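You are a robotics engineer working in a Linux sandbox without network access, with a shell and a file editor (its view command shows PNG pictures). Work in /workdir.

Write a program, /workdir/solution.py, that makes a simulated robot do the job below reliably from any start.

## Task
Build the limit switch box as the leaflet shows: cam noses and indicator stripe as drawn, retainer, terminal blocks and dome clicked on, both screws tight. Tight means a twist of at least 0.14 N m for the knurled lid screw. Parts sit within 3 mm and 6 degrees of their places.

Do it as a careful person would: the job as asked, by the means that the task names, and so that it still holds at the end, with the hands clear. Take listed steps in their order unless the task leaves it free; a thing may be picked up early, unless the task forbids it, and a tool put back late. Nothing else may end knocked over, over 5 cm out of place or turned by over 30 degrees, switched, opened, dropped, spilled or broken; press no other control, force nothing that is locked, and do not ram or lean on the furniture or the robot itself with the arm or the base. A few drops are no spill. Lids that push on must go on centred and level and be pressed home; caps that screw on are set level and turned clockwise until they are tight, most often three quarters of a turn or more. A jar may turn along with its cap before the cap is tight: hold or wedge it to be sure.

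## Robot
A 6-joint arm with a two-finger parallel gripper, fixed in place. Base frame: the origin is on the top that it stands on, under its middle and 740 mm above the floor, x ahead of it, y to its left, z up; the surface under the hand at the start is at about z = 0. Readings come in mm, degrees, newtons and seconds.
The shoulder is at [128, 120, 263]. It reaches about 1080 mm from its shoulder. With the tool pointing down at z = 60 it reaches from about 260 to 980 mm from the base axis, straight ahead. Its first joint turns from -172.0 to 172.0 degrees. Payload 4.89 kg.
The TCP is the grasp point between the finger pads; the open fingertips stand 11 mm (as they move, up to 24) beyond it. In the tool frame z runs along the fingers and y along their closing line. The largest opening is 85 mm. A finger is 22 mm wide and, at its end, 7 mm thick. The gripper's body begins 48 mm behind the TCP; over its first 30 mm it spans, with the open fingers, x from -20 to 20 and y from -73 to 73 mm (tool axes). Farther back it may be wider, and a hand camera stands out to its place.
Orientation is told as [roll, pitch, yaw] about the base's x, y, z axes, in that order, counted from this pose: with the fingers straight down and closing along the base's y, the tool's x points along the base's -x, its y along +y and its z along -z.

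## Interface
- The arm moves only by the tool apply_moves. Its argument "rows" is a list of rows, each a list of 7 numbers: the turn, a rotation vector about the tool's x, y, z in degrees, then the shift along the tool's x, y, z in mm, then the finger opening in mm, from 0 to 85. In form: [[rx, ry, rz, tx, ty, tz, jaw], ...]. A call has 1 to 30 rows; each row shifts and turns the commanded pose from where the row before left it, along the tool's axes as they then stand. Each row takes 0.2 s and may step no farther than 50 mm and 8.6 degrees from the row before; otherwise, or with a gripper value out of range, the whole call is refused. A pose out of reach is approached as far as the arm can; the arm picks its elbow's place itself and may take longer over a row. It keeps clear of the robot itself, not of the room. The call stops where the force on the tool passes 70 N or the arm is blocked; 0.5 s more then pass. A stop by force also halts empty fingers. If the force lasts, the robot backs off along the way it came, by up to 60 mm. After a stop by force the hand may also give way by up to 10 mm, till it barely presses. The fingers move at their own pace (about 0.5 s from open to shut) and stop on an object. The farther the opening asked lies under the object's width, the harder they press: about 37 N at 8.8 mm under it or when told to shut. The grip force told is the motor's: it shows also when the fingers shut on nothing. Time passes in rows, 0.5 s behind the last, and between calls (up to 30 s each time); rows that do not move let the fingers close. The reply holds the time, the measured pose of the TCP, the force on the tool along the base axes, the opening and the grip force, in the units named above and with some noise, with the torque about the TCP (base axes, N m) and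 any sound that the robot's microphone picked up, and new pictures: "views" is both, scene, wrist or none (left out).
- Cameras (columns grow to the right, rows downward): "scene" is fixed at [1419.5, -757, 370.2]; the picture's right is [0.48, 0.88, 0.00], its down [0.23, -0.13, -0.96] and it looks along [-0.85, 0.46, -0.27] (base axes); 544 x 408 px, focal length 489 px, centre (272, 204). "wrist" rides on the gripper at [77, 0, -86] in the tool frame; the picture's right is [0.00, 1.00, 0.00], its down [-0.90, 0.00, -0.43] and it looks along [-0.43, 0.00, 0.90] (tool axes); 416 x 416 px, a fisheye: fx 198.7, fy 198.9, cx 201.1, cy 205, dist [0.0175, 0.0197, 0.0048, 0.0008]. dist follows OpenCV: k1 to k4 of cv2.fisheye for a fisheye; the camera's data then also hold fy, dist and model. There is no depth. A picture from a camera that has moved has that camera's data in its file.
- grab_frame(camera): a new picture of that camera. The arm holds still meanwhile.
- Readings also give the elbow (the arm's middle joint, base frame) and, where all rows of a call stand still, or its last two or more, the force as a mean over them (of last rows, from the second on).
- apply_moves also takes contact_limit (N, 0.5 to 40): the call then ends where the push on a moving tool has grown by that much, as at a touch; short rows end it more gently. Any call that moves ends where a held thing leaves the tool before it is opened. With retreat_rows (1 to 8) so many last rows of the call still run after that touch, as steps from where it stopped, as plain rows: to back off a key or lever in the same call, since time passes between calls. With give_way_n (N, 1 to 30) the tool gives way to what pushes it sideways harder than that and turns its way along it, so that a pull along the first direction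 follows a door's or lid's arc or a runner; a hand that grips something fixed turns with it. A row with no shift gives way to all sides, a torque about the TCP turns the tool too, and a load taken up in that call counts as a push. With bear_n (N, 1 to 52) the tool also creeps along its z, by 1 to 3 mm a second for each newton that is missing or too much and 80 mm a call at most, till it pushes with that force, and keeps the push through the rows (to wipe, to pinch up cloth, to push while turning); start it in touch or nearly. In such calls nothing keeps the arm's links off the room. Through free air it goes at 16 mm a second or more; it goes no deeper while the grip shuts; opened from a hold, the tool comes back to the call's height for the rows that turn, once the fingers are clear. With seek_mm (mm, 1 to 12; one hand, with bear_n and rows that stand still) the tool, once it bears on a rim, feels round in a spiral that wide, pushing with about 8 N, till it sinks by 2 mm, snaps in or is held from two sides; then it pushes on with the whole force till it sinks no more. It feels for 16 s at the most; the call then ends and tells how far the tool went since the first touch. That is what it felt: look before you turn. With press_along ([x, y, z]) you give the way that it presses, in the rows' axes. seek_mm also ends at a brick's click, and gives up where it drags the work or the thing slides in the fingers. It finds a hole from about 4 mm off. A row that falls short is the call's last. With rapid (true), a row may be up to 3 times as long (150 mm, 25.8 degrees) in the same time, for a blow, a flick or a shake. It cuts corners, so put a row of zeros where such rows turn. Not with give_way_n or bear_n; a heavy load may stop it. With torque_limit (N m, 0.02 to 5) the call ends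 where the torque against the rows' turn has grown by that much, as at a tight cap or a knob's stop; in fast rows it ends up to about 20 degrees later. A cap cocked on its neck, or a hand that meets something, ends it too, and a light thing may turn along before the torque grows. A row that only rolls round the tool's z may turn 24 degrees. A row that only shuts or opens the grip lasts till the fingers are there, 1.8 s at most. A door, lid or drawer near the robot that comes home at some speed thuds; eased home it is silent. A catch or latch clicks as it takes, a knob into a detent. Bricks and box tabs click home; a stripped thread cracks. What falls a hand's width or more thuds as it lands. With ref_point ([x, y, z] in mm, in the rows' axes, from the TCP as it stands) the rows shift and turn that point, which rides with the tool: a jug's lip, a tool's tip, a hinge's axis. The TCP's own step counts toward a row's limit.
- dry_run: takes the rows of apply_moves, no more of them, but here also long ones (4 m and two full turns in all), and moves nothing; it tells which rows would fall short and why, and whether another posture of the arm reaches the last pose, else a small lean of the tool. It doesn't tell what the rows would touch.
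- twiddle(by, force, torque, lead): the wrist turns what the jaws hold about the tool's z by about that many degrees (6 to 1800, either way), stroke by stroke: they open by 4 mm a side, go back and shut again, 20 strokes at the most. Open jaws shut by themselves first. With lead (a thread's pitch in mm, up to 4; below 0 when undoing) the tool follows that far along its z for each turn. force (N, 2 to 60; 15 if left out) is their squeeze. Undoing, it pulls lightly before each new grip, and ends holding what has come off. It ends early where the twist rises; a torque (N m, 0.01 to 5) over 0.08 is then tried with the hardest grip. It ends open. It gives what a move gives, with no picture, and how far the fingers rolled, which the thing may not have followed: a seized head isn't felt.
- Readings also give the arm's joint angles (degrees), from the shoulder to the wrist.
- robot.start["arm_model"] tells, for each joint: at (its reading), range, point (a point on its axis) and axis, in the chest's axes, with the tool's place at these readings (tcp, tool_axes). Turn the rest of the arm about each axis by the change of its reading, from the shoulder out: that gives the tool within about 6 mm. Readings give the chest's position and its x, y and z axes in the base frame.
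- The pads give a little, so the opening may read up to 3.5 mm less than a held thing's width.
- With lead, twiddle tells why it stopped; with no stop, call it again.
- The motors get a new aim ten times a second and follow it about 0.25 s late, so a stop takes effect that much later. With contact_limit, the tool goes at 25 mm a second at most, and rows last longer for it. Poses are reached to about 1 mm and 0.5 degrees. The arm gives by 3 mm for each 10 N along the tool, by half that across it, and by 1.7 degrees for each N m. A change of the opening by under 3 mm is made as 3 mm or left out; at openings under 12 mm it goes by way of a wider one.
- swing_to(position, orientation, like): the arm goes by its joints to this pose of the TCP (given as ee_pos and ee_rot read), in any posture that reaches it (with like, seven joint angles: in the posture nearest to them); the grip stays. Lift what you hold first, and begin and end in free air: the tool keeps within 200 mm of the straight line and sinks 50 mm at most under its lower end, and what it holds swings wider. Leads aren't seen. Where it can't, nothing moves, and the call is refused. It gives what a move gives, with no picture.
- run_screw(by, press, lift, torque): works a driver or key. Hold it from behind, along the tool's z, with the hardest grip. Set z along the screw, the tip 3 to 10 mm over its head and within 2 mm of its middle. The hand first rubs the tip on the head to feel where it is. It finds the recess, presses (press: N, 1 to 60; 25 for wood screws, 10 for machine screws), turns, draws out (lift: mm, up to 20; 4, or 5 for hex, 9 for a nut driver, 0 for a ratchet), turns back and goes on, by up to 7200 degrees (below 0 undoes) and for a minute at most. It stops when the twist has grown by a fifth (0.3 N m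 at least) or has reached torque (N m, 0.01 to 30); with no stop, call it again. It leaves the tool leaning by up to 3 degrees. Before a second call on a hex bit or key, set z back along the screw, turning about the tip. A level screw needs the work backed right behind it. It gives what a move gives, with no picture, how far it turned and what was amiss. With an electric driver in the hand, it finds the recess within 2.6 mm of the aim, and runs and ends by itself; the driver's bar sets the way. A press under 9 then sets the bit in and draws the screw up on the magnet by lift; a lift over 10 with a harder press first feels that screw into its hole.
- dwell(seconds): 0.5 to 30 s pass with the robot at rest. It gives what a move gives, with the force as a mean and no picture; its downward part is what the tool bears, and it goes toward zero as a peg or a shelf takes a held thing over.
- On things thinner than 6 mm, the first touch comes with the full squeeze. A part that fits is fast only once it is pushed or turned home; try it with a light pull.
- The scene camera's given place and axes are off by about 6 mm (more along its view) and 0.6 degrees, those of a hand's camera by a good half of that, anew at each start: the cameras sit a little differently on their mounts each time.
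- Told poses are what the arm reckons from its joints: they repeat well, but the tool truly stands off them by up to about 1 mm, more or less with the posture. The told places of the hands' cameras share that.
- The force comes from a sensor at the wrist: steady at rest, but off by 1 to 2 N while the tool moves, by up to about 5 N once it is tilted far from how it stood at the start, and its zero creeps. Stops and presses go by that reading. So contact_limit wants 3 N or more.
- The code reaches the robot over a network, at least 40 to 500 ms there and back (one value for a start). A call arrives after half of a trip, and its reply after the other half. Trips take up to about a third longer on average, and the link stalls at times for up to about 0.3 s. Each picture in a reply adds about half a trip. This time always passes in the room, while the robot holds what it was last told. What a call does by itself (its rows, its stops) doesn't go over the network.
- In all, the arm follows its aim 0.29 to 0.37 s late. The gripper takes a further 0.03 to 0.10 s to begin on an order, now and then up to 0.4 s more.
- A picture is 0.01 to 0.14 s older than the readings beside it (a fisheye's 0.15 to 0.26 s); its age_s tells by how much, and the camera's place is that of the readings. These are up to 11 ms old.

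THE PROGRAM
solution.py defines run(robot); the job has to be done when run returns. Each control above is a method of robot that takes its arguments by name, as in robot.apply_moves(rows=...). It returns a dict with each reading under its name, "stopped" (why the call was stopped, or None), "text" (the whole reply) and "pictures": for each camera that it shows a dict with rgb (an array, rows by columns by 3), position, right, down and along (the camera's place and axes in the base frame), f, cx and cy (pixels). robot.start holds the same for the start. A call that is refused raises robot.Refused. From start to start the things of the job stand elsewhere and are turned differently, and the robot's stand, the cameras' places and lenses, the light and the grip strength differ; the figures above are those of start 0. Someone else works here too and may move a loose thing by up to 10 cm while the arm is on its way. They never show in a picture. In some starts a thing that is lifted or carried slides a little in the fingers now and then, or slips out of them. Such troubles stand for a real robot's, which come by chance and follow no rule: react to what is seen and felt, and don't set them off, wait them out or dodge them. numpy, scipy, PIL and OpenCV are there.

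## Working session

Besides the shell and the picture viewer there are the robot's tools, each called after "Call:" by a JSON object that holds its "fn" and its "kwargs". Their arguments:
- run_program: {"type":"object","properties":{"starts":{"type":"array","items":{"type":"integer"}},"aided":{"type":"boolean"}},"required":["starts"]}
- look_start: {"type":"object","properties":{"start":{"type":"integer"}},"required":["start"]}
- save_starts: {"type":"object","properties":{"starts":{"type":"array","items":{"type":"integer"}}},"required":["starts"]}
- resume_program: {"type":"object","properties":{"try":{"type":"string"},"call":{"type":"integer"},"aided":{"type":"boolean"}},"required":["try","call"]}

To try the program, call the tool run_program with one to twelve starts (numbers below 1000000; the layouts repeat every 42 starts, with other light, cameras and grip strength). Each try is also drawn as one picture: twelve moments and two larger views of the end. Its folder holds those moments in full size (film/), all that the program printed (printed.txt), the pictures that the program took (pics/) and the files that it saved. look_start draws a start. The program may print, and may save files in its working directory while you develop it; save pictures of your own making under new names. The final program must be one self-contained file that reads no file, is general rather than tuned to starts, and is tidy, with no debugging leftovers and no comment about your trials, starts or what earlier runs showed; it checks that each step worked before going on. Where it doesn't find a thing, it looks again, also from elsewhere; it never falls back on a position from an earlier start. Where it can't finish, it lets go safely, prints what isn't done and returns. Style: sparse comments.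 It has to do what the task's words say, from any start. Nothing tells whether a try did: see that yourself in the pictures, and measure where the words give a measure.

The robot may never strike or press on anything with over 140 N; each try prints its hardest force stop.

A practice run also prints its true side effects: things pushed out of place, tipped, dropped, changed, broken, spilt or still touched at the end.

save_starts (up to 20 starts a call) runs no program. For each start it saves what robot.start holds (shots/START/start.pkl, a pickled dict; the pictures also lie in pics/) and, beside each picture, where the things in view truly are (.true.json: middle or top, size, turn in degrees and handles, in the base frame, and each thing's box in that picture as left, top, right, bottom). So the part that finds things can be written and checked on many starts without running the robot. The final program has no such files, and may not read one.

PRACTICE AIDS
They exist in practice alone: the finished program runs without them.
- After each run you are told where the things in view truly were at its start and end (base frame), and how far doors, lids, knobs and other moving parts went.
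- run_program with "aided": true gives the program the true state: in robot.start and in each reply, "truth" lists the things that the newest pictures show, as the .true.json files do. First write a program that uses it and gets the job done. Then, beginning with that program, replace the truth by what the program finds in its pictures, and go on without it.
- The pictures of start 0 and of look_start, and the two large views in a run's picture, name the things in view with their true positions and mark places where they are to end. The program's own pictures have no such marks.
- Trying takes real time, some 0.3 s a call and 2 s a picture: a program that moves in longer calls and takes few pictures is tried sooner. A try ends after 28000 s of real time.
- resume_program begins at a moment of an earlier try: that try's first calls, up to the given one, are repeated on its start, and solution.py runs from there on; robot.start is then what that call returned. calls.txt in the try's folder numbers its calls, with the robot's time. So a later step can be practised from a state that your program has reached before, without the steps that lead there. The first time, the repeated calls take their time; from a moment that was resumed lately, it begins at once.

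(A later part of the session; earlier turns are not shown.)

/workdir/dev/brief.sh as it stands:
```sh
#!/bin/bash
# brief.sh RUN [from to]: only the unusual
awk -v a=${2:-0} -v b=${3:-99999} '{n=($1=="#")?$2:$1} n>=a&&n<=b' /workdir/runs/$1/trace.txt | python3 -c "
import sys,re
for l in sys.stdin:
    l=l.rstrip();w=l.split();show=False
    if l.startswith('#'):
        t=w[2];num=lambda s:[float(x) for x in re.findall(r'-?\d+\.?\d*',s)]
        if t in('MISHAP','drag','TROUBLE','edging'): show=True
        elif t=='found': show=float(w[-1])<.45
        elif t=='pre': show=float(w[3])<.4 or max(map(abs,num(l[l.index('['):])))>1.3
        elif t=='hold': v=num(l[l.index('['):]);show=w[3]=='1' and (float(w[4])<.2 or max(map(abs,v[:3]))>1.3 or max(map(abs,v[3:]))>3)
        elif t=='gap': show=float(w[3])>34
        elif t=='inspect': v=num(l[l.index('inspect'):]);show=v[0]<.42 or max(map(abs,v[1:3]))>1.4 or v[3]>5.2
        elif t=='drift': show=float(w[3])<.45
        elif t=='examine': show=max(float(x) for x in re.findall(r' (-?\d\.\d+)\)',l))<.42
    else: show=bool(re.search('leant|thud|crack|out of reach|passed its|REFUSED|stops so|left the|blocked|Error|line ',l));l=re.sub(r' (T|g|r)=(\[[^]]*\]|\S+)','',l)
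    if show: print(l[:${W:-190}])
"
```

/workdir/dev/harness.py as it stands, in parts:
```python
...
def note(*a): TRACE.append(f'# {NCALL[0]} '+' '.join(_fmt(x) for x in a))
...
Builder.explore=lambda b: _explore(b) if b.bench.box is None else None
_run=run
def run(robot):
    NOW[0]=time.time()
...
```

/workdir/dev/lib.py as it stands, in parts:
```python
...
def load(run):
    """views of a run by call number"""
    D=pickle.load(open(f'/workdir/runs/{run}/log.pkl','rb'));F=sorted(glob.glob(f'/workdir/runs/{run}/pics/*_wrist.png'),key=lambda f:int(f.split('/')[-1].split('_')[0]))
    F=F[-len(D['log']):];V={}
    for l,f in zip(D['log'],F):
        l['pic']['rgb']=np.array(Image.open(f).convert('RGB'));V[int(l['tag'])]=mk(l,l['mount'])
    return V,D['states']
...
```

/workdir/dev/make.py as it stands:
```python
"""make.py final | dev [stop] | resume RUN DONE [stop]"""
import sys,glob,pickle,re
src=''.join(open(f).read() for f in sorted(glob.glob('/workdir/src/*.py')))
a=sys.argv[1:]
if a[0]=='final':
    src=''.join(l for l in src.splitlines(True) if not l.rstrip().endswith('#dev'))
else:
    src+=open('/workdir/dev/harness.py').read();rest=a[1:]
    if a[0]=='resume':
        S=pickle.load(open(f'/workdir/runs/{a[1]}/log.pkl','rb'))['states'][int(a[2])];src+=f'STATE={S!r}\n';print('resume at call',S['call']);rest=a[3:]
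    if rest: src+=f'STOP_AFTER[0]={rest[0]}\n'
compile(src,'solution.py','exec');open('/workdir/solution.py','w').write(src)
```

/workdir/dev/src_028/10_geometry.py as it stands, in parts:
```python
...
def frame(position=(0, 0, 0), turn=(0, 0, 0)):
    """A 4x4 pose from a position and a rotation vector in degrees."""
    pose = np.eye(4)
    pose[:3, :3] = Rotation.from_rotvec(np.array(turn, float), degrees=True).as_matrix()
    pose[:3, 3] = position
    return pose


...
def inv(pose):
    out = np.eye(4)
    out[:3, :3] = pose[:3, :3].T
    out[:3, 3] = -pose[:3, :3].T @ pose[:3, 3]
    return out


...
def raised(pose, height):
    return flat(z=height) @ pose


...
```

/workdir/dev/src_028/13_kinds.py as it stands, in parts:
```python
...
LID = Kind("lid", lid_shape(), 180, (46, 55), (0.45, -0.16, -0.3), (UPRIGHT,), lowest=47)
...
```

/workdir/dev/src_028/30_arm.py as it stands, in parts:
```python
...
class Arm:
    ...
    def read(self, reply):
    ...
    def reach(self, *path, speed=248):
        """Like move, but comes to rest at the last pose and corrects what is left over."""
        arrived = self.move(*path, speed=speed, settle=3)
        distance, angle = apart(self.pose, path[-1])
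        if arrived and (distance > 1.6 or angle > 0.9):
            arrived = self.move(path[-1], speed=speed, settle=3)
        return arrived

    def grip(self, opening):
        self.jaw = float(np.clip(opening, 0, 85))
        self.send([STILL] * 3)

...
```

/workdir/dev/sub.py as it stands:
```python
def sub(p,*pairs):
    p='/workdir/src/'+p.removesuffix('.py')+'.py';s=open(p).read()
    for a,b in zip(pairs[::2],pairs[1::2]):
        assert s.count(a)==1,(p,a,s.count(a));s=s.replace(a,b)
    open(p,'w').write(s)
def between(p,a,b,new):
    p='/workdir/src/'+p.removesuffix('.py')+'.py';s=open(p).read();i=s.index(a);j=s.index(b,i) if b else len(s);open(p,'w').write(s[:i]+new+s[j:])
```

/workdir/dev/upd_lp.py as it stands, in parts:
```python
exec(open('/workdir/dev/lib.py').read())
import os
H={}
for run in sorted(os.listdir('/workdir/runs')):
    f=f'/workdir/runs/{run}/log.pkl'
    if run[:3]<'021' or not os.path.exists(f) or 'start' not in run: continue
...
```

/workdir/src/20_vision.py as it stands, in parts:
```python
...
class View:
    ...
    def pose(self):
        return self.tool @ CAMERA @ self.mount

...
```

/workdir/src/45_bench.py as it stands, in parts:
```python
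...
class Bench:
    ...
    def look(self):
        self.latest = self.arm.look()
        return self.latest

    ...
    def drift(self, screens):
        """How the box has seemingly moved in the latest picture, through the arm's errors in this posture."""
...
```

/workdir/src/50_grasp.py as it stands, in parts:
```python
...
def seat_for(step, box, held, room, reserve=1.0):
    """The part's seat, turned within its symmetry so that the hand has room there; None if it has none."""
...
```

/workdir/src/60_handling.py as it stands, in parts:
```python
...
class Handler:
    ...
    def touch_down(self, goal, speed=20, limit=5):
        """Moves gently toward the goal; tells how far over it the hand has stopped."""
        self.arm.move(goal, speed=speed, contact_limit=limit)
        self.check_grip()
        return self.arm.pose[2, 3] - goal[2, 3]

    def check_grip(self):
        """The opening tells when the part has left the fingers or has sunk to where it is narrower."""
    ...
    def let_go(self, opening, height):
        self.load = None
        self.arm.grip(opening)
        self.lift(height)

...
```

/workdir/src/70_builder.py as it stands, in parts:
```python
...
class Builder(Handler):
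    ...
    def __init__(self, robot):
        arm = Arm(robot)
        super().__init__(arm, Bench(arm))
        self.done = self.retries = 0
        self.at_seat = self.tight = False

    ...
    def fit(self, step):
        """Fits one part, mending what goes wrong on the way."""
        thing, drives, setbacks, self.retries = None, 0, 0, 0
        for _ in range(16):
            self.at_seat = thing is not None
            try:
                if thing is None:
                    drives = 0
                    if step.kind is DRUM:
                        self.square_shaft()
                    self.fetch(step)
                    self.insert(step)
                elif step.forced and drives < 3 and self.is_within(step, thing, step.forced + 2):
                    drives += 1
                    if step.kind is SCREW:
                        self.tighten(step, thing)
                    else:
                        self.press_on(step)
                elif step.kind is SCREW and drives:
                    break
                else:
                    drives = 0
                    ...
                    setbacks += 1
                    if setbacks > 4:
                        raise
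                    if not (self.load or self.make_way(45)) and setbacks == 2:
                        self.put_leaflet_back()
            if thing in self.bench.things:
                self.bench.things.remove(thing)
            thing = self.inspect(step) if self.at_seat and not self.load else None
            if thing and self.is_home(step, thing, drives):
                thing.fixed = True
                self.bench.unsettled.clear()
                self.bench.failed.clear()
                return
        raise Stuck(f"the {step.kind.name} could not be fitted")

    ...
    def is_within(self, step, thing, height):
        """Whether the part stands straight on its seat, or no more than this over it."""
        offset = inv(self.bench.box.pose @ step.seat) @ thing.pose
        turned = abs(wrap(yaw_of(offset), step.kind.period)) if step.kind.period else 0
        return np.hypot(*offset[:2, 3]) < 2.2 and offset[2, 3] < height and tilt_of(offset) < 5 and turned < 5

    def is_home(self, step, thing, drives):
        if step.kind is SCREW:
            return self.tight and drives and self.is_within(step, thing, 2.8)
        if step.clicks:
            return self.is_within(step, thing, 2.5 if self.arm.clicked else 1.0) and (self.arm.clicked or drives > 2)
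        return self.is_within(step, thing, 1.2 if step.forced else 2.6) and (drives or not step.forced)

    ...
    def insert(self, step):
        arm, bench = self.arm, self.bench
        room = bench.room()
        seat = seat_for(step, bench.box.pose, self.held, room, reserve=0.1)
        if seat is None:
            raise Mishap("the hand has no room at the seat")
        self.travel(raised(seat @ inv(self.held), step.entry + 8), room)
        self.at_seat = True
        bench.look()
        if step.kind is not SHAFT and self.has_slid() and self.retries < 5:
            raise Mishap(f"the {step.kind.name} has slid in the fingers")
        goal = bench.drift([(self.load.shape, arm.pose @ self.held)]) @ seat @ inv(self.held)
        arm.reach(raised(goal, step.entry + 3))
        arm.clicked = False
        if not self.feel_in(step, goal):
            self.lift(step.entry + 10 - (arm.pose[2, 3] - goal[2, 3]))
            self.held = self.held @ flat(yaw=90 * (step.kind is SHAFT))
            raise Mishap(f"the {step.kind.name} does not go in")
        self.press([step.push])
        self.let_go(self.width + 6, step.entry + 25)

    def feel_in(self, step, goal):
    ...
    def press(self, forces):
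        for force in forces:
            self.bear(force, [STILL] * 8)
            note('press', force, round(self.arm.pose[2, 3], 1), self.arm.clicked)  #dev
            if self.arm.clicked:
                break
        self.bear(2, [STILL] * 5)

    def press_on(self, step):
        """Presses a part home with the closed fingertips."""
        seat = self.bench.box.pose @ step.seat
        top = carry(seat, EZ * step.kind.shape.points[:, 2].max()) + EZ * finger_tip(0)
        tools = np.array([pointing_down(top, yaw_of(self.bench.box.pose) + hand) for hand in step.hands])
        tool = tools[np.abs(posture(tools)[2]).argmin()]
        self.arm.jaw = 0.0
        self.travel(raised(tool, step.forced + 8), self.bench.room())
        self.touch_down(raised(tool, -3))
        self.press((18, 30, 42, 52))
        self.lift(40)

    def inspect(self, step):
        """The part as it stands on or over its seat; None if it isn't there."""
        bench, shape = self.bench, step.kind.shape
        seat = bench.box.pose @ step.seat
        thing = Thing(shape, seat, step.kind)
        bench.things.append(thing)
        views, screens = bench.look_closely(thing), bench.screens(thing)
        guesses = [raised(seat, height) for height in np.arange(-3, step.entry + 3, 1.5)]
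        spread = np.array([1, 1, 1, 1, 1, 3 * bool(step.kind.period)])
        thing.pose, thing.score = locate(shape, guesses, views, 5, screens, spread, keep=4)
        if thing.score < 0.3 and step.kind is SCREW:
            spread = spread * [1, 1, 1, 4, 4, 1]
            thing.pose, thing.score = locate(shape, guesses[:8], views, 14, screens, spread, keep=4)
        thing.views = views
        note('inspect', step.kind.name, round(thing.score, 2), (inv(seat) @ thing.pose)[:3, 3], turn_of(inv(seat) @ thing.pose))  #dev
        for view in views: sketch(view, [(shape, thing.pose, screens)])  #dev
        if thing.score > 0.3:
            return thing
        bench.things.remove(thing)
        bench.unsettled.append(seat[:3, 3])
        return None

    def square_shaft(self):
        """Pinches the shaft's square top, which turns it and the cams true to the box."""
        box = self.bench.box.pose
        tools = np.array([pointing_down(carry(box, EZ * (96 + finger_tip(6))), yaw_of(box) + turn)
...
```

```bash
cd /workdir && grep -H "held thing left" runs/0[12]*/trace.txt | sed -E 's/ (T|g|F|t)=(\[[^]]*\]|\S+)//g; s/: the held thing.*//; s/runs.//; s/.trace.txt//' | cut -c1-170; python3 - <<'E'
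import glob,re,numpy as np,collections
D=collections.defaultdict(list)
for f in sorted(glob.glob('runs/02[5-9]*/trace.txt')):
    step=-1
    for l in open(f):
        if 'CHECKPOINT' in l: step=int(l.split()[3])
        if l.startswith('#') and ' drift ' in l:
            v=[float(x) for x in re.findall(r'-?\d+\.?\d*',l[l.index('drift'):])];D[step].append(v[:4])
for k in sorted(D):
    a=np.array(D[k]);ok=a[:,0]>.45;d=np.hypot(a[ok,1],a[ok,2]);print(k,len(a),ok.sum(),'score',np.median(a[:,0]),'drift med/90/max',np.round([np.median(d),np.percentile(d,90),d.max()],2))
E
cat dev/sk.py; python3 dev/sk.py 029_start202 685 704
```

```text
020_start10:510 apply_m {n:5, j:0} p=[709.4, 149.3, 48.1] r=[0.0, -0.1, -40.5] o=16.1 stopped in row 5
021_start43:498 apply_m {n:22, j:0} p=[539.5, -301.7, 180.8] r=[-14.0, 30.9, 5.8] o=0.0 heard: thud | stopped in row 6
021_start44:579 apply_m {n:21, j:0} p=[587.4, -459.9, 181.7] r=[-13.6, 35.3, -14.1] o=0.0 heard: thud | stopped in row 7
025_start45:547 apply_m {n:5, j:0} p=[454.9, -133.7, 57.6] r=[0.1, -0.2, -7.7] o=0.0 stopped in row 5
025_start60:622 apply_m {n:5, j:0} p=[966.7, -114.6, 56.7] r=[0.0, 8.0, 123.3] o=0.0 stopped in row 5
029_start200:607 apply_m {n:5, j:0} p=[747.6, -533.8, 65.9] r=[0.3, 48.0, -133.5] o=0.0 stopped in row 5
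029_start210:241 apply_m {n:17, j:0} p=[508.2, -320.2, 100.4] r=[-0.3, 0.1, 179.8] o=0.0 stopped in row 17
0 47 47 score 0.76 drift med/90/max [0.22 0.33 0.51]
1 47 47 score 0.81 drift med/90/max [0.2  0.36 0.42]
2 47 47 score 0.72 drift med/90/max [0.2  0.45 0.51]
3 48 48 score 0.74 drift med/90/max [0.2  0.33 0.51]
4 47 47 score 0.76 drift med/90/max [0.22 0.32 0.71]
5 46 46 score 0.75 drift med/90/max [0.22 0.36 0.61]
6 46 46 score 0.71 drift med/90/max [0.22 0.36 0.64]
7 46 46 score 0.765 drift med/90/max [0.25 0.41 0.61]
8 44 44 score 0.735 drift med/90/max [0.22 0.4  0.64]
9 44 44 score 0.86 drift med/90/max [0.2  0.4  0.45]
10 44 44 score 0.69 drift med/90/max [0.22 0.48 0.61]
11 43 43 score 0.66 drift med/90/max [0.22 0.41 0.61]
12 44 31 score 0.665 drift med/90/max [0.4  1.63 2.02]
13 45 43 score 0.59 drift med/90/max [0.45 0.8  1.25]
14 44 44 score 0.61 drift med/90/max [0.5  0.72 0.92]
15 43 43 score 0.71 drift med/90/max [0.36 0.73 0.91]
16 43 43 score 0.57 drift med/90/max [0.32 0.63 0.94]
"""sk.py RUN from to: montage of sketches"""
import sys,pickle,cv2,numpy as np
sys.path.insert(0,'/workdir/dev');from vis import mont
S=pickle.load(open(f'/workdir/runs/{sys.argv[1]}/log.pkl','rb'))['sketch'];r=list(map(int,sys.argv[2:]))
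S=[s for s in S if any(a<=s[0]<=b for a,b in zip(r[::2],r[1::2]))]
mont([cv2.imdecode(np.frombuffer(s[1],np.uint8),1)[...,::-1] for s in S],6,'/workdir/v/a.jpg',[s[0] for s in S])
```

View /workdir/v/a.jpg

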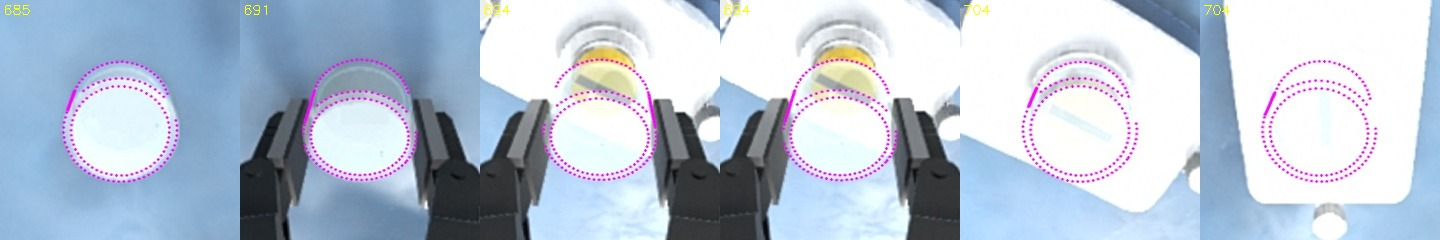

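```bash
cd /workdir && grep -h "inspect dome" runs/02[5-9]*/trace.txt | awk '{print $5}' | sort -n | tr '\n' ' '; echo; grep -h -A3 -B3 "inspect dome" runs/029_start203/trace.txt | cut -c1-150;  ls runs/029_start202/pics | sed -n '395,404p'; cat dev/vis.py | head -30
```

```text
0.19 0.44 0.45 0.47 0.47 0.48 0.48 0.49 0.49 0.5 0.5 0.5 0.5 0.51 0.51 0.52 0.52 0.52 0.52 0.52 0.53 0.53 0.53 0.53 0.53 0.53 0.53 0.54 0.54 0.54 0.54 0.54 0.54 0.55 0.55 0.55 0.55 0.55 0.55 0.55 0.55 0.56 0.56 0.56 0.56 0.56 0.56 0.57 0.57 0.57 0.57 0.57 0.57 0.57 0.57 0.57 0.57 0.57 0.57 0.57 0.57 0.58 0.58 0.58 0.58 0.58 0.58 0.58 0.59 0.59 0.59 0.59 0.59 0.59 0.59 0.6 0.6 0.6 0.6 0.6 0.6 0.61 0.61 0.61 0.61 
723 pic 220
724 apply_m {n:19, j:85} t=1884.6 p=[414.2, -370.2, 179.7] r=[-0.1, -15.0, -179.9] F=[-0.65, 0.94, 1.36] T=[-0.07, -0.15, 0.06] o=84.7 g=0.1 
725 pic 221
# 725 inspect dome 0.61 [-0.3 -0.4  0.8] [-0.2 -0.2 -0. ]
726 apply_m {n:19, j:0} t=1890.0 p=[449.6, -369.3, 148.3] r=[0.0, -0.1, -60.3] F=[-0.33, 1.41, 1.51] T=[-0.19, -0.09, 0.04] o=0.0 g=33.3 
727 apply_m {contact_limit:5, n:4, j:0} t=1891.7 p=[449.8, -369.7, 140.0] r=[0.0, -0.1, -60.3] F=[0.1, 2.0, 2.0] T=[-0.25, 0.02, 0.03] o=0.0 g=30.8 st
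728 apply_m {bear_n:18, n:8, j:0} t=1894.0 p=[450.0, -369.8, 139.5] r=[0.1, -0.1, -60.2] F=[-1.91, 4.94, 16.05] T=[-0.07, 0.1, 0.05] o=0.0 g=31.2 
--
733 pic 222
734 apply_m {n:19, j:85} t=1907.5 p=[414.2, -369.8, 179.7] r=[-0.3, -15.1, -179.8] F=[-0.4, 1.29, 0.9] T=[-0.14, -0.06, 0.07] o=84.7 g=0.0 
735 pic 223
# 735 inspect dome 0.61 [-0.1 -0.2 -0.2] [-0.7 -0.3  0. ]
# 735 CHECKPOINT 17 t 1907.5 real 2708 cpu 166
736 apply_m {n:5, j:85} t=1910.1 p=[414.3, -370.0, 219.5] r=[-0.3, -15.1, -179.8] F=[-0.94, 0.96, 1.24] T=[-0.12, -0.16, 0.05] o=84.7 g=0.1 
737 apply_m {n:29, j:85} t=1916.7 p=[564.8, -30.0, 353.2] r=[0.2, 0.0, 0.7] F=[-0.33, 1.11, 0.88] T=[-0.19, -0.04, 0.02] o=84.7 g=0.0 
366_wrist.json
366_wrist.png
379_wrist.json
379_wrist.png
381_wrist.json
381_wrist.png
383_wrist.json
383_wrist.png
385_wrist.json
385_wrist.png
import pickle,numpy as np,cv2
from PIL import Image
def mont(ims,cols,path,labels=None):
    h=max(i.shape[0] for i in ims);w=max(i.shape[1] for i in ims);rows=(len(ims)+cols-1)//cols
    M=np.zeros((rows*h,cols*w,3),np.uint8)
    for k,i in enumerate(ims):
        i=np.ascontiguousarray(i).copy()
        if i.ndim==2: i=np.dstack([i]*3)
        i=np.clip(i,0,255).astype(np.uint8)
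        if labels: cv2.putText(i,str(labels[k]),(3,14),0,0.45,(255,255,0),1)
        M[(k//cols)*h:(k//cols)*h+i.shape[0],(k%cols)*w:(k%cols)*w+i.shape[1]]=i
    Image.fromarray(M).save(path,quality=92) if path.endswith('jpg') else Image.fromarray(M).save(path)
def proj(c,P):
    Q=(np.asarray(P,float)-c['position'])@np.array([c['right'],c['down'],c['along']]).T
    if c.get('model')=='fisheye':
        r=np.hypot(Q[...,0],Q[...,1]);t=np.arctan2(r,Q[...,2]);k=c['dist'];t2=t*t
        td=t*(1+t2*(k[0]+t2*(k[1]+t2*(k[2]+t2*k[3]))))/np.maximum(r,1e-9)
        return np.stack([c['cx']+c['f']*td*Q[...,0],c['cy']+c['fy']*td*Q[...,1]],-1)
    return np.stack([c['cx']+c['f']*Q[...,0]/Q[...,2],c['cy']+c['f']*Q[...,1]/Q[...,2]],-1)
def plane(c,o,ex,ey,w,h,s,interp=cv2.INTER_CUBIC):
    X,Y=np.meshgrid((np.arange(int(w*s))+.5)/s-w/2,(np.arange(int(h*s))+.5)/s-h/2)
    P=np.array(o)+X[...,None]*np.array(ex)+Y[...,None]*np.array(ey)
    m=proj(c,P).astype(np.float32)
    return cv2.remap(c['rgb'],m[...,0],m[...,1],interp)
def look(c,P,w,n):
    P=np.array(P,float);d=P-c['position'];d/=np.linalg.norm(d);ex=np.cross(c['down'],d);ex/=np.linalg.norm(ex);ey=np.cross(d,ex)
    return plane(c,P,ex,-ey if False else ey,w,w,n/w)
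def grid(im,w,h,s,step=10,col=(255,60,60)):
    im=im.copy();o=im.copy()
    for v in np.arange(-(w//2//step)*step,w/2,step):
```

```bash
cd /workdir && python3 - <<'E'
exec(open('dev/sub.py').read())
sub('70_builder',
'self.at_seat = self.tight = False','self.at_seat = self.inserted = self.tight = False',
'''        thing, drives, setbacks, self.retries = None, 0, 0, 0
        for _ in range(16):
            self.at_seat = thing is not None
''','''        thing, drives, setbacks = None, 0, 0
        self.retries, self.inserted = 0, False
        for _ in range(16):
            self.at_seat = self.inserted
''',
'''                elif step.forced and drives < 3 and self.is_within(step, thing, step.forced + 2):
''','''                elif self.inserted and step.forced and drives < 3 and self.is_within(step, thing, step.forced + 2):
''',
'''            if thing and self.is_home(step, thing, drives):
''','''            if thing and self.inserted and self.is_home(step, thing, drives):
''',
'''        room = bench.room()
        seat = seat_for(step, bench.box.pose, self.held, room, reserve=0.1)
''','''        self.at_seat, self.inserted = True, False
        room = bench.room()
        seat = seat_for(step, bench.box.pose, self.held, room, reserve=0.1)
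''',
'''        self.at_seat = True
        bench.look()
''','''        maybe_drop(self, step)  #dev
        bench.look()
''',
'''        goal = bench.drift([(self.load.shape, arm.pose @ self.held)]) @ seat @ inv(self.held)
''','''        if step.kind is not LID:
            seat = bench.drift([(self.load.shape, arm.pose @ self.held)]) @ seat
        goal = seat @ inv(self.held)
''',
'''        self.press([step.push])
        self.let_go(''','''        self.press([step.push])
        self.inserted = True
        self.let_go(''',
'''        self.touch_down(raised(tool, -3))
        self.press((18, 30, 42, 52))
''','''        self.touch_down(raised(tool, -3))
        self.inserted = bool(self.arm.stopped)
        if self.inserted:
            self.press((18, 30, 42, 52))
''',
'''        if thing.score > 0.3:
            return thing
        bench.things.remove(thing)
''','''        if thing.score > 0.3:
            return thing
        if self.inserted and step.forced:
            # Glare can hide a pale part; pressing or turning it tells whether it is there.
            thing.pose = seat
            return thing
        self.inserted = False
        bench.things.remove(thing)
''')
h=open('dev/harness.py').read()
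h=h.replace("_run=run\n",'''DROPS=None;DROPPED=set()
def maybe_drop(b,step):
    if DROPS is None or b.done in DROPPED: return
    first=zlib.crc32(np.round(b.arm.robot.start['pictures']['scene']['position']).tobytes())%DROPS[1]+DROPS[0]
    if b.done<first: return
    DROPPED.add(b.done);a=b.arm;j=a.jaw;r=np.random.default_rng(zlib.crc32(a.pose.round().tobytes()))
    off=r.normal(0,DROPS[2],2);a.reach(frame((*off,0))@a.aim);note('FORCED DROP',step.kind.name,off)
    a.grip(b.width+8);a.reach(raised(a.aim,25));a.grip(j);b.check_grip()
_run=run
''')
open('dev/harness.py','w').write(h)
m=open('dev/make.py').read()
m=m.replace("compile(src","import os\nif a[0]!='final' and os.environ.get('DROPS'): src+=f\"DROPS={os.environ['DROPS']}\\n\"\ncompile(src")
open('dev/make.py','w').write(m)
E
sed -i "s/'TROUBLE','edging'/'TROUBLE','edging','FORCED'/" dev/brief.sh; sed -n '/    def fit/,/    def is_within/p' src/70_builder.py; grep -h -B1 "^[0-9]* apply_m {bear_n:18, n:8, j:0}" runs/029*/trace.txt | grep contact_limit | grep -vc "touch"; grep -h -B1 "^[0-9]* apply_m {bear_n:18, n:8, j:0}" runs/02[6-9]*/trace.txt | grep contact_limit | grep -c "touch";  grep -h -B1 "^[0-9]* apply_m {bear_n:18, n:8, j:0}" runs/02[6-9]*/trace.txt | grep contact_limit | grep -v "touch" | cut -c1-200 | head
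```

```text
    def fit(self, step):
        """Fits one part, mending what goes wrong on the way."""
        thing, drives, setbacks = None, 0, 0
        self.retries, self.inserted = 0, False
        for _ in range(16):
            self.at_seat = self.inserted
            try:
                if thing is None:
                    drives = 0
                    if step.kind is DRUM:
                        self.square_shaft()
                    self.fetch(step)
                    self.insert(step)
                elif self.inserted and step.forced and drives < 3 and self.is_within(step, thing, step.forced + 2):
                    drives += 1
                    if step.kind is SCREW:
                        self.tighten(step, thing)
                    else:
                        self.press_on(step)
                elif step.kind is SCREW and drives:
                    break
                else:
                    drives = 0
                    self.take_back(step, thing)
                    self.insert(step)
            except (Mishap, OutOfReach) as mishap:
                note('MISHAP', mishap)  #dev
                self.recover(step)
                if isinstance(mishap, OutOfReach):
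                    setbacks += 1
                    if setbacks > 4:
                        raise
                    if not (self.load or self.make_way(45)) and setbacks == 2:
                        self.put_leaflet_back()
            if thing in self.bench.things:
                self.bench.things.remove(thing)
            thing = self.inspect(step) if self.at_seat and not self.load else None
            if thing and self.inserted and self.is_home(step, thing, drives):
                thing.fixed = True
                self.bench.unsettled.clear()
                self.bench.failed.clear()
                return
        raise Stuck(f"the {step.kind.name} could not be fitted")

    def recover(self, step):
        """Puts the part down for a fresh grip; the shaft, which can only be laid flat, gets more tries first."""
        self.retries += 1
        if self.load and (step.kind is not SHAFT or self.retries % 3 == 0):
            self.at_seat = False
            with contextlib.suppress(Mishap):
                self.put_aside(self.lean or 50 * (step.kind is SHAFT))

    def is_within(self, step, thing, height):
0
157
```

```bash
cd /workdir && DROPS="(0,15,1.0)" python3 dev/make.py dev && tail -1 solution.py
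```

```text
DROPS=(0,15,1.0)
```

Call:
{"fn": "run_program", "kwargs": {"starts": [224,225,226,227,228,229,230,231,232,233], "aided": true}}

```text
start 224: the program ran to its end; ended at 3071 s after 1148 calls; force stops 0; side effects: none; picture: runs/030_start224/film.png
truly, at the start (base frame, mm): shaft bush middle [525.0, -421.0, 9.0], turned -53.0 degrees; cam shaft middle [715.0, -155.0, 51.0], turned 0.0 degrees; red cam middle [943.0, -313.0, 5.0], turned -141.0 degrees; cam spacer middle [920.0, -220.0, 5.0], turned -78.0 degrees; green cam middle [707.0, -506.0, 5.0], turned -48.0 degrees; microswitch middle [734.0, -280.0, 5.0], turned 111.0 degrees; microswitch middle [420.0, -586.0, 5.0], turned 172.0 degrees; switch insulator middle [432.0, -333.0, 4.0], turned -1.0 degrees; switch box lid middle [296.0, -281.0, 30.0], turned 4.0 degrees; indicator drum middle [822.0, -315.0, 8.0], turned 102.0 degrees; switch retainer middle [188.0, -266.0, 6.0], turned 14.0 degrees; grey terminal block middle [498.0, -368.0, 8.0], turned 166.0 degrees; blue terminal block middle [730.0, -357.0, 8.0], turned -101.0 degrees; yellow terminal block middle [752.0, -100.0, 8.0], turned 41.0 degrees; knurled lid screw middle [558.0, -488.0, 6.0], turned -135.0 degrees; clear dome middle [450.0, -461.0, 13.0], turned -124.0 degrees
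truly, at the end (base frame, mm): shaft bush middle [550.0, -270.0, 27.0], turned 7.0 degrees; cam shaft middle [551.0, -270.0, 58.0], turned 0.0 degrees; red cam middle [548.0, -270.0, 41.0], turned 0.0 degrees; cam spacer middle [551.0, -270.0, 50.0], turned -47.0 degrees; green cam middle [551.0, -273.0, 59.0], turned 0.0 degrees; microswitch middle [513.0, -270.0, 40.0], turned 0.0 degrees; microswitch middle [520.0, -255.0, 58.0], turned 99.0 degrees; switch insulator middle [510.0, -270.0, 49.0], turned 0.0 degrees; switch box lid middle [296.0, -281.0, 30.0], turned 4.0 degrees; indicator drum middle [822.0, -315.0, 8.0], turned 102.0 degrees; switch retainer middle [188.0, -266.0, 6.0], turned 14.0 degrees; grey terminal block middle [498.0, -368.0, 8.0], turned 166.0 degrees; blue terminal block middle [730.0, -357.0, 8.0], turned -101.0 degrees; yellow terminal block middle [752.0, -100.0, 8.0], turned 41.0 degrees; knurled lid screw middle [787.0, 22.0, 6.0], turned 31.0 degrees; knurled lid screw middle [558.0, -488.0, 6.0], turned -135.0 degrees
Trouble: the microswitch was not found.
Not fitted: microswitch, retainer, blue terminal block, yellow terminal block, grey terminal block, lid, lid screw, lid screw, indicator drum, dome
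calls 1148 pics 484 real 3177 cpu 631 done 7 mishaps 7

start 225: the program ran to its end; ended at 1648 s after 746 calls; force stops 0; side effects: none; picture: runs/030_start225/film.png
truly, at the start (base frame, mm): shaft bush middle [721.0, -389.0, 9.0], turned 122.0 degrees; cam shaft middle [665.0, -255.0, 51.0], turned 0.0 degrees; red cam middle [874.0, -224.0, 5.0], turned 137.0 degrees; cam spacer middle [607.0, -286.0, 5.0], turned -113.0 degrees; green cam middle [811.0, -194.0, 5.0], turned 178.0 degrees; microswitch middle [44.0, -556.0, 5.0], turned 137.0 degrees; microswitch middle [304.0, -272.0, 5.0], turned 180.0 degrees; switch insulator middle [128.0, -416.0, 4.0], turned -69.0 degrees; switch box lid middle [446.0, -538.0, 30.0], turned -27.0 degrees; indicator drum middle [761.0, -515.0, 8.0], turned -156.0 degrees; switch retainer middle [278.0, -449.0, 6.0], turned -8.0 degrees; grey terminal block middle [733.0, -446.0, 8.0], turned -112.0 degrees; blue terminal block middle [874.0, -373.0, 8.0], turned -145.0 degrees; yellow terminal block middle [811.0, -325.0, 8.0], turned -27.0 degrees; knurled lid screw middle [677.0, -209.0, 6.0], turned -49.0 degrees; knurled lid screw middle [615.0, -579.0, 6.0], turned -4.0 degrees
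truly, at the end (base frame, mm): shaft bush middle [500.0, -370.0, 27.0], turned 174.0 degrees; cam shaft middle [500.0, -370.0, 58.0], turned 0.0 degrees; red cam middle [498.0, -370.0, 41.0], turned -2.0 degrees; cam spacer middle [500.0, -371.0, 50.0], turned -10.0 degrees; green cam middle [501.0, -373.0, 59.0], turned 0.0 degrees; microswitch middle [462.0, -370.0, 40.0], turned 0.0 degrees; microswitch middle [486.0, -384.0, 37.0], turned -46.0 degrees; switch insulator middle [465.0, -372.0, 70.0], turned -25.0 degrees; switch box lid middle [446.0, -538.0, 30.0], turned -27.0 degrees; indicator drum middle [761.0, -515.0, 8.0], turned -156.0 degrees; switch retainer middle [278.0, -449.0, 6.0], turned -8.0 degrees; grey terminal block middle [733.0, -446.0, 8.0], turned -112.0 degrees; blue terminal block middle [874.0, -373.0, 8.0], turned -145.0 degrees; yellow terminal block middle [811.0, -325.0, 8.0], turned -27.0 degrees; knurled lid screw middle [677.0, -209.0, 6.0], turned -49.0 degrees; knurled lid screw middle [615.0, -579.0, 6.0], turned -4.0 degrees
Trouble: the insulator was not found.
Not fitted: insulator, microswitch, retainer, blue terminal block, yellow terminal block, grey terminal block, lid, lid screw, lid screw, indicator drum, dome
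calls 746 pics 289 real 1710 cpu 195 done 6 mishaps 8

start 226: the program ran to its end; ended at 18 s after 20 calls; force stops 0; side effects: none; picture: runs/030_start226/film.png
truly, at the start (base frame, mm): shaft bush middle [342.0, -836.0, 9.0], turned -59.0 degrees; cam shaft middle [445.0, -665.0, 51.0], turned -90.0 degrees; red cam middle [196.0, -520.0, 5.0], turned 117.0 degrees; cam spacer middle [196.0, -755.0, 5.0], turned -155.0 degrees; green cam middle [135.0, -732.0, 5.0], turned 175.0 degrees; microswitch middle [345.0, -215.0, 5.0], turned -23.0 degrees; switch insulator middle [313.0, -347.0, 4.0], turned -90.0 degrees; switch box lid middle [133.0, -414.0, 30.0], turned 177.0 degrees; indicator drum middle [522.0, -723.0, 8.0], turned -12.0 degrees; switch retainer middle [229.0, -259.0, 6.0], turned -127.0 degrees; grey terminal block middle [279.0, -812.0, 8.0], turned -61.0 degrees; blue terminal block middle [281.0, -672.0, 8.0], turned -148.0 degrees; yellow terminal block middle [141.0, -657.0, 8.0], turned 127.0 degrees; knurled lid screw middle [539.0, -863.0, 6.0], turned -33.0 degrees; knurled lid screw middle [350.0, -917.0, 6.0], turned 107.0 degrees; clear dome middle [452.0, -271.0, 13.0], turned -171.0 degrees
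truly, at the end (base frame, mm): shaft bush middle [342.0, -836.0, 9.0], turned -59.0 degrees; cam shaft middle [445.0, -665.0, 51.0], turned -90.0 degrees; red cam middle [196.0, -520.0, 5.0], turned 117.0 degrees; cam spacer middle [196.0, -755.0, 5.0], turned -155.0 degrees; green cam middle [135.0, -732.0, 5.0], turned 175.0 degrees; microswitch middle [345.0, -215.0, 5.0], turned -23.0 degrees; switch insulator middle [313.0, -347.0, 4.0], turned -90.0 degrees; switch box lid middle [133.0, -414.0, 30.0], turned 177.0 degrees; indicator drum middle [522.0, -723.0, 8.0], turned -12.0 degrees; switch retainer middle [229.0, -259.0, 6.0], turned -127.0 degrees; grey terminal block middle [279.0, -812.0, 8.0], turned -61.0 degrees; blue terminal block middle [281.0, -672.0, 8.0], turned -148.0 degrees; yellow terminal block middle [141.0, -657.0, 8.0], turned 127.0 degrees; knurled lid screw middle [539.0, -863.0, 6.0], turned -33.0 degrees; knurled lid screw middle [350.0, -917.0, 6.0], turned 107.0 degrees; clear dome middle [452.0, -271.0, 13.0], turned -171.0 degrees
Trouble: the leaflet was not found.
Not fitted: bush, shaft, red cam, spacer, green cam, microswitch, insulator, microswitch, retainer, blue terminal block, yellow terminal block, grey terminal block, lid, lid screw, lid screw, indicator drum, dome
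calls 20 pics 9 real 28 cpu 6 done None mishaps 0

start 227: the program ran to its end; ended at 2009 s after 838 calls; force stops 0; side effects: none; picture: runs/030_start227/film.png
truly, at the start (base frame, mm): shaft bush middle [566.0, -573.0, 9.0], turned 132.0 degrees; cam shaft middle [715.0, -255.0, 51.0], turned 0.0 degrees; red cam middle [680.0, -370.0, 5.0], turned -25.0 degrees; cam spacer middle [853.0, -386.0, 5.0], turned 73.0 degrees; green cam middle [935.0, -287.0, 5.0], turned -42.0 degrees; microswitch middle [316.0, -482.0, 5.0], turned -45.0 degrees; microswitch middle [605.0, -488.0, 5.0], turned -27.0 degrees; switch insulator middle [187.0, -507.0, 4.0], turned 146.0 degrees; switch box lid middle [231.0, -303.0, 30.0], turned 159.0 degrees; indicator drum middle [762.0, -394.0, 8.0], turned 76.0 degrees; switch retainer middle [204.0, -560.0, 6.0], turned -21.0 degrees; grey terminal block middle [693.0, -507.0, 8.0], turned -163.0 degrees; blue terminal block middle [466.0, -246.0, 8.0], turned -29.0 degrees; yellow terminal block middle [747.0, -146.0, 8.0], turned 180.0 degrees; knurled lid screw middle [592.0, -237.0, 6.0], turned 28.0 degrees; knurled lid screw middle [799.0, -548.0, 6.0], turned -15.0 degrees
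truly, at the end (base frame, mm): switch box lid middle [550.0, -370.0, 64.0], turned -180.0 degrees; indicator drum middle [550.0, -370.0, 101.0], turned -1.0 degrees; knurled lid screw middle [478.0, -370.0, 59.0], turned 112.0 degrees; knurled lid screw middle [622.0, -370.0, 59.0], turned 54.0 degrees; clear dome middle [550.0, -370.0, 102.0], turned -98.0 degrees; limit switch box leaflet middle [467.0, -70.0, 133.0], turned 6.0 degrees
The limit switch box is built.
calls 838 pics 235 real 2259 cpu 186 done 17 mishaps 7

start 228: the program ran to its end; ended at 2568 s after 1057 calls; force stops 1, the hardest at 72 N; side effects: none; picture: runs/030_start228/film.png
truly, at the start (base frame, mm): shaft bush middle [752.0, -375.0, 9.0], turned 94.0 degrees; cam shaft middle [715.0, -205.0, 51.0], turned 0.0 degrees; red cam middle [626.0, -501.0, 5.0], turned -133.0 degrees; cam spacer middle [699.0, -310.0, 5.0], turned -81.0 degrees; green cam middle [698.0, -140.0, 5.0], turned -79.0 degrees; microswitch middle [81.0, -346.0, 5.0], turned -92.0 degrees; microswitch middle [408.0, -273.0, 5.0], turned -164.0 degrees; switch insulator middle [556.0, -184.0, 4.0], turned 162.0 degrees; switch box lid middle [199.0, -226.0, 30.0], turned -175.0 degrees; indicator drum middle [837.0, -487.0, 8.0], turned 78.0 degrees; switch retainer middle [155.0, -357.0, 6.0], turned -37.0 degrees; grey terminal block middle [625.0, -445.0, 8.0], turned 92.0 degrees; blue terminal block middle [462.0, -466.0, 8.0], turned 29.0 degrees; yellow terminal block middle [920.0, -313.0, 8.0], turned 133.0 degrees; knurled lid screw middle [877.0, -127.0, 6.0], turned 26.0 degrees; knurled lid screw middle [971.0, -144.0, 6.0], turned -82.0 degrees
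truly, at the end (base frame, mm): shaft bush middle [550.0, -321.0, 27.0], turned 140.0 degrees; cam shaft middle [550.0, -321.0, 58.0], turned 3.0 degrees; red cam middle [547.0, -321.0, 41.0], turned 2.0 degrees; cam spacer middle [550.0, -321.0, 50.0], turned -72.0 degrees; green cam middle [550.0, -324.0, 59.0], turned 3.0 degrees; microswitch middle [513.0, -320.0, 40.0], turned 0.0 degrees; microswitch middle [513.0, -320.0, 58.0], turned 0.0 degrees; switch insulator middle [510.0, -320.0, 49.0], turned -180.0 degrees; switch box lid middle [199.0, -226.0, 30.0], turned -175.0 degrees; indicator drum middle [837.0, -487.0, 8.0], turned 78.0 degrees; switch retainer middle [554.0, -300.0, 26.0], turned -102.0 degrees; grey terminal block middle [625.0, -445.0, 8.0], turned 92.0 degrees; blue terminal block middle [462.0, -466.0, 8.0], turned 29.0 degrees; yellow terminal block middle [920.0, -313.0, 8.0], turned 133.0 degrees; knurled lid screw middle [877.0, -127.0, 6.0], turned 26.0 degrees; knurled lid screw middle [971.0, -144.0, 6.0], turned -82.0 degrees
Trouble: the retainer can't be reached.
Not fitted: retainer, blue terminal block, yellow terminal block, grey terminal block, lid, lid screw, lid screw, indicator drum, dome
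calls 1057 pics 378 real 2706 cpu 248 done 8 mishaps 19

start 229: the program ran to its end; ended at 2115 s after 992 calls; force stops 0; side effects: none; picture: runs/030_start229/film.png
truly, at the start (base frame, mm): shaft bush middle [501.0, -460.0, 9.0], turned -41.0 degrees; cam shaft middle [715.0, -205.0, 51.0], turned 0.0 degrees; red cam middle [681.0, -302.0, 5.0], turned -103.0 degrees; cam spacer middle [718.0, -556.0, 5.0], turned -155.0 degrees; green cam middle [990.0, -270.0, 5.0], turned 130.0 degrees; microswitch middle [681.0, -434.0, 5.0], turned 166.0 degrees; microswitch middle [623.0, -219.0, 5.0], turned -58.0 degrees; switch insulator middle [248.0, -510.0, 4.0], turned -78.0 degrees; switch box lid middle [395.0, -439.0, 30.0], turned 88.0 degrees; indicator drum middle [875.0, -320.0, 8.0], turned 156.0 degrees; switch retainer middle [200.0, -520.0, 6.0], turned -12.0 degrees; grey terminal block middle [474.0, -417.0, 8.0], turned 90.0 degrees; blue terminal block middle [689.0, -365.0, 8.0], turned 113.0 degrees; yellow terminal block middle [678.0, -133.0, 8.0], turned -10.0 degrees; knurled lid screw middle [765.0, -407.0, 6.0], turned 81.0 degrees; knurled lid screw middle [817.0, -435.0, 6.0], turned -83.0 degrees
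truly, at the end (base frame, mm): cam shaft middle [551.0, -321.0, 58.0], turned -2.0 degrees; green cam middle [551.0, -324.0, 59.0], turned -2.0 degrees; microswitch middle [512.0, -320.0, 40.0], turned 0.0 degrees; microswitch middle [513.0, -320.0, 58.0], turned 0.0 degrees; switch insulator middle [510.0, -320.0, 49.0], turned 0.0 degrees; switch box lid middle [395.0, -439.0, 30.0], turned 88.0 degrees; indicator drum middle [875.0, -320.0, 8.0], turned 156.0 degrees; switch retainer middle [510.0, -320.0, 69.0], turned 0.0 degrees; grey terminal block middle [586.0, -301.0, 39.0], turned -12.0 degrees; blue terminal block middle [588.0, -320.0, 36.0], turned -180.0 degrees; yellow terminal block middle [588.0, -342.0, 36.0], turned 0.0 degrees; knurled lid screw middle [765.0, -407.0, 6.0], turned 81.0 degrees; knurled lid screw middle [817.0, -435.0, 6.0], turned -83.0 degrees; clear dome middle [584.0, -152.0, 13.0], turned 87.0 degrees
Trouble: the grey terminal block was not found.
Not fitted: grey terminal block, lid, lid screw, lid screw, indicator drum, dome
calls 992 pics 362 real 2180 cpu 220 done 11 mishaps 14

start 230: the program ran to its end; ended at 2627 s after 1166 calls; force stops 16, the hardest at 136 N; side effects: none; picture: runs/030_start230/film.png
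truly, at the start (base frame, mm): shaft bush middle [813.0, -451.0, 9.0], turned 9.0 degrees; cam shaft middle [665.0, -205.0, 51.0], turned 0.0 degrees; red cam middle [558.0, -124.0, 5.0], turned 89.0 degrees; cam spacer middle [698.0, -303.0, 5.0], turned 75.0 degrees; green cam middle [840.0, -405.0, 5.0], turned 166.0 degrees; microswitch middle [511.0, -433.0, 5.0], turned -130.0 degrees; microswitch middle [187.0, -446.0, 5.0], turned 152.0 degrees; switch insulator middle [106.0, -252.0, 4.0], turned -77.0 degrees; switch box lid middle [257.0, -278.0, 30.0], turned 31.0 degrees; indicator drum middle [704.0, -72.0, 8.0], turned 158.0 degrees; switch retainer middle [117.0, -372.0, 6.0], turned 3.0 degrees; grey terminal block middle [642.0, -504.0, 8.0], turned -178.0 degrees; blue terminal block middle [486.0, -510.0, 8.0], turned -108.0 degrees; yellow terminal block middle [842.0, -257.0, 8.0], turned 92.0 degrees; knurled lid screw middle [787.0, -306.0, 6.0], turned -161.0 degrees; knurled lid screw middle [842.0, -544.0, 6.0], turned 82.0 degrees
truly, at the end (base frame, mm): cam shaft middle [500.0, -320.0, 58.0], turned -1.0 degrees; switch box lid middle [500.0, -320.0, 64.0], turned 0.0 degrees; indicator drum middle [704.0, -72.0, 8.0], turned 158.0 degrees; knurled lid screw middle [787.0, -306.0, 6.0], turned -161.0 degrees; knurled lid screw middle [842.0, -544.0, 6.0], turned 82.0 degrees; clear dome middle [322.0, -445.0, 13.0], turned -150.0 degrees; limit switch box leaflet middle [448.0, 22.0, 133.0], turned -2.0 degrees
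Trouble: the lid was not found.
Not fitted: lid, lid screw, lid screw, indicator drum, dome
calls 1166 pics 416 real 2835 cpu 397 done 12 mishaps 6

start 231: the program ran to its end; ended at 1813 s after 724 calls; force stops 0; side effects: none; picture: runs/030_start231/film.png
truly, at the start (base frame, mm): shaft bush middle [751.0, 421.0, 9.0], turned -142.0 degrees; cam shaft middle [544.0, 325.0, 51.0], turned 45.0 degrees; red cam middle [598.0, 46.0, 5.0], turned 81.0 degrees; cam spacer middle [720.0, 88.0, 5.0], turned 86.0 degrees; green cam middle [905.0, 345.0, 5.0], turned 153.0 degrees; microswitch middle [607.0, 266.0, 5.0], turned 24.0 degrees; microswitch middle [281.0, -259.0, 5.0], turned -25.0 degrees; switch insulator middle [363.0, 91.0, 4.0], turned 47.0 degrees; switch box lid middle [450.0, -98.0, 30.0], turned 117.0 degrees; indicator drum middle [684.0, 522.0, 8.0], turned -66.0 degrees; switch retainer middle [186.0, -109.0, 6.0], turned 17.0 degrees; grey terminal block middle [375.0, 146.0, 8.0], turned -124.0 degrees; blue terminal block middle [781.0, 373.0, 8.0], turned 139.0 degrees; yellow terminal block middle [667.0, 336.0, 8.0], turned -100.0 degrees; knurled lid screw middle [737.0, 316.0, 6.0], turned 30.0 degrees; knurled lid screw middle [365.0, 239.0, 6.0], turned 174.0 degrees
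truly, at the end (base frame, mm): shaft bush middle [509.0, 128.0, 27.0], turned -98.0 degrees; cam shaft middle [509.0, 127.0, 58.0], turned 46.0 degrees; red cam middle [507.0, 125.0, 41.0], turned 46.0 degrees; cam spacer middle [509.0, 127.0, 50.0], turned 117.0 degrees; green cam middle [511.0, 126.0, 59.0], turned 49.0 degrees; microswitch middle [483.0, 101.0, 40.0], turned 44.0 degrees; microswitch middle [512.0, 159.0, 30.0], turned 69.0 degrees; switch insulator middle [481.0, 99.0, 49.0], turned 45.0 degrees; switch box lid middle [450.0, -98.0, 30.0], turned 117.0 degrees; indicator drum middle [684.0, 522.0, 8.0], turned -66.0 degrees; switch retainer middle [186.0, -109.0, 6.0], turned 17.0 degrees; grey terminal block middle [375.0, 146.0, 8.0], turned -124.0 degrees; blue terminal block middle [781.0, 373.0, 8.0], turned 139.0 degrees; yellow terminal block middle [667.0, 336.0, 8.0], turned -100.0 degrees; knurled lid screw middle [737.0, 316.0, 6.0], turned 30.0 degrees; knurled lid screw middle [365.0, 239.0, 6.0], turned 174.0 degrees
Trouble: the arm finds no free way.
Not fitted: microswitch, retainer, blue terminal block, yellow terminal block, grey terminal block, lid, lid screw, lid screw, indicator drum, dome
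calls 724 pics 275 real 1879 cpu 238 done 7 mishaps 10

start 232: the program ran to its end; ended at 3192 s after 1177 calls; force stops 0; side effects: none; picture: runs/030_start232/film.png
truly, at the start (base frame, mm): shaft bush middle [759.0, 60.0, 9.0], turned -114.0 degrees; cam shaft middle [580.0, 219.0, 51.0], turned 45.0 degrees; red cam middle [747.0, 207.0, 5.0], turned 66.0 degrees; cam spacer middle [768.0, 140.0, 5.0], turned -177.0 degrees; green cam middle [767.0, 337.0, 5.0], turned 153.0 degrees; microswitch middle [625.0, 152.0, 5.0], turned -1.0 degrees; microswitch middle [275.0, -290.0, 5.0], turned 91.0 degrees; switch insulator middle [509.0, -189.0, 4.0], turned -86.0 degrees; switch box lid middle [355.0, -143.0, 30.0], turned 121.0 degrees; indicator drum middle [671.0, 424.0, 8.0], turned -39.0 degrees; switch retainer middle [404.0, -338.0, 6.0], turned 9.0 degrees; grey terminal block middle [901.0, 227.0, 8.0], turned -11.0 degrees; blue terminal block middle [894.0, 312.0, 8.0], turned -36.0 degrees; yellow terminal block middle [698.0, 226.0, 8.0], turned 77.0 degrees; knurled lid screw middle [605.0, -50.0, 6.0], turned -33.0 degrees; knurled lid screw middle [810.0, 230.0, 6.0], turned 171.0 degrees
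truly, at the end (base frame, mm): shaft bush middle [545.0, 21.0, 27.0], turned -69.0 degrees; cam shaft middle [545.0, 21.0, 58.0], turned 44.0 degrees; red cam middle [542.0, 19.0, 41.0], turned 44.0 degrees; cam spacer middle [544.0, 22.0, 50.0], turned -121.0 degrees; green cam middle [767.0, 337.0, 5.0], turned 153.0 degrees; microswitch middle [625.0, 152.0, 5.0], turned -1.0 degrees; microswitch middle [275.0, -290.0, 5.0], turned 91.0 degrees; switch insulator middle [509.0, -189.0, 4.0], turned -86.0 degrees; switch box lid middle [355.0, -143.0, 30.0], turned 121.0 degrees; indicator drum middle [671.0, 424.0, 8.0], turned -39.0 degrees; switch retainer middle [404.0, -338.0, 6.0], turned 9.0 degrees; grey terminal block middle [901.0, 227.0, 8.0], turned -11.0 degrees; blue terminal block middle [894.0, 312.0, 8.0], turned -36.0 degrees; yellow terminal block middle [698.0, 226.0, 8.0], turned 77.0 degrees; knurled lid screw middle [605.0, -50.0, 6.0], turned -33.0 degrees; knurled lid screw middle [810.0, 230.0, 6.0], turned 171.0 degrees
Trouble: the spacer was not found.
Not fitted: spacer, green cam, microswitch, insulator, microswitch, retainer, blue terminal block, yellow terminal block, grey terminal block, lid, lid screw, lid screw, indicator drum, dome
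calls 1177 pics 497 real 2882 cpu 420 done 3 mishaps 7

start 233: the program ran to its end; ended at 2732 s after 1044 calls; force stops 0; side effects: none; picture: runs/030_start233/film.png
truly, at the start (base frame, mm): shaft bush middle [707.0, -291.0, 9.0], turned 143.0 degrees; cam shaft middle [665.0, -155.0, 51.0], turned 0.0 degrees; red cam middle [689.0, -242.0, 5.0], turned -177.0 degrees; cam spacer middle [719.0, -411.0, 5.0], turned -8.0 degrees; green cam middle [648.0, -548.0, 5.0], turned 117.0 degrees; microswitch middle [334.0, -211.0, 5.0], turned -12.0 degrees; microswitch middle [447.0, -426.0, 5.0], turned -151.0 degrees; switch insulator middle [518.0, -395.0, 4.0], turned -57.0 degrees; switch box lid middle [261.0, -474.0, 30.0], turned -160.0 degrees; indicator drum middle [598.0, -346.0, 8.0], turned 113.0 degrees; switch retainer middle [109.0, -346.0, 6.0], turned 0.0 degrees; grey terminal block middle [826.0, -355.0, 8.0], turned 20.0 degrees; blue terminal block middle [861.0, -298.0, 8.0], turned -74.0 degrees; yellow terminal block middle [636.0, -409.0, 8.0], turned -67.0 degrees; knurled lid screw middle [748.0, -348.0, 6.0], turned 172.0 degrees; knurled lid screw middle [529.0, -176.0, 6.0], turned -76.0 degrees
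truly, at the end (base frame, mm): shaft bush middle [500.0, -270.0, 27.0], turned 174.0 degrees; cam shaft middle [501.0, -270.0, 58.0], turned 0.0 degrees; red cam middle [498.0, -270.0, 41.0], turned 0.0 degrees; cam spacer middle [500.0, -270.0, 50.0], turned 37.0 degrees; green cam middle [501.0, -273.0, 59.0], turned 0.0 degrees; microswitch middle [463.0, -270.0, 40.0], turned -1.0 degrees; microswitch middle [472.0, -272.0, 55.0], turned 177.0 degrees; switch insulator middle [431.0, -270.0, 40.0], turned -170.0 degrees; switch box lid middle [261.0, -474.0, 30.0], turned -160.0 degrees; indicator drum middle [598.0, -346.0, 8.0], turned 113.0 degrees; switch retainer middle [109.0, -346.0, 6.0], turned 0.0 degrees; grey terminal block middle [826.0, -355.0, 8.0], turned 20.0 degrees; blue terminal block middle [861.0, -298.0, 8.0], turned -74.0 degrees; yellow terminal block middle [636.0, -409.0, 8.0], turned -67.0 degrees; knurled lid screw middle [748.0, -348.0, 6.0], turned 172.0 degrees; knurled lid screw middle [529.0, -176.0, 6.0], turned -76.0 degrees
Trouble: the microswitch was not found.
Not fitted: microswitch, retainer, blue terminal block, yellow terminal block, grey terminal block, lid, lid screw, lid screw, indicator drum, dome
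calls 1044 pics 442 real 2867 cpu 558 done 7 mishaps 7
```

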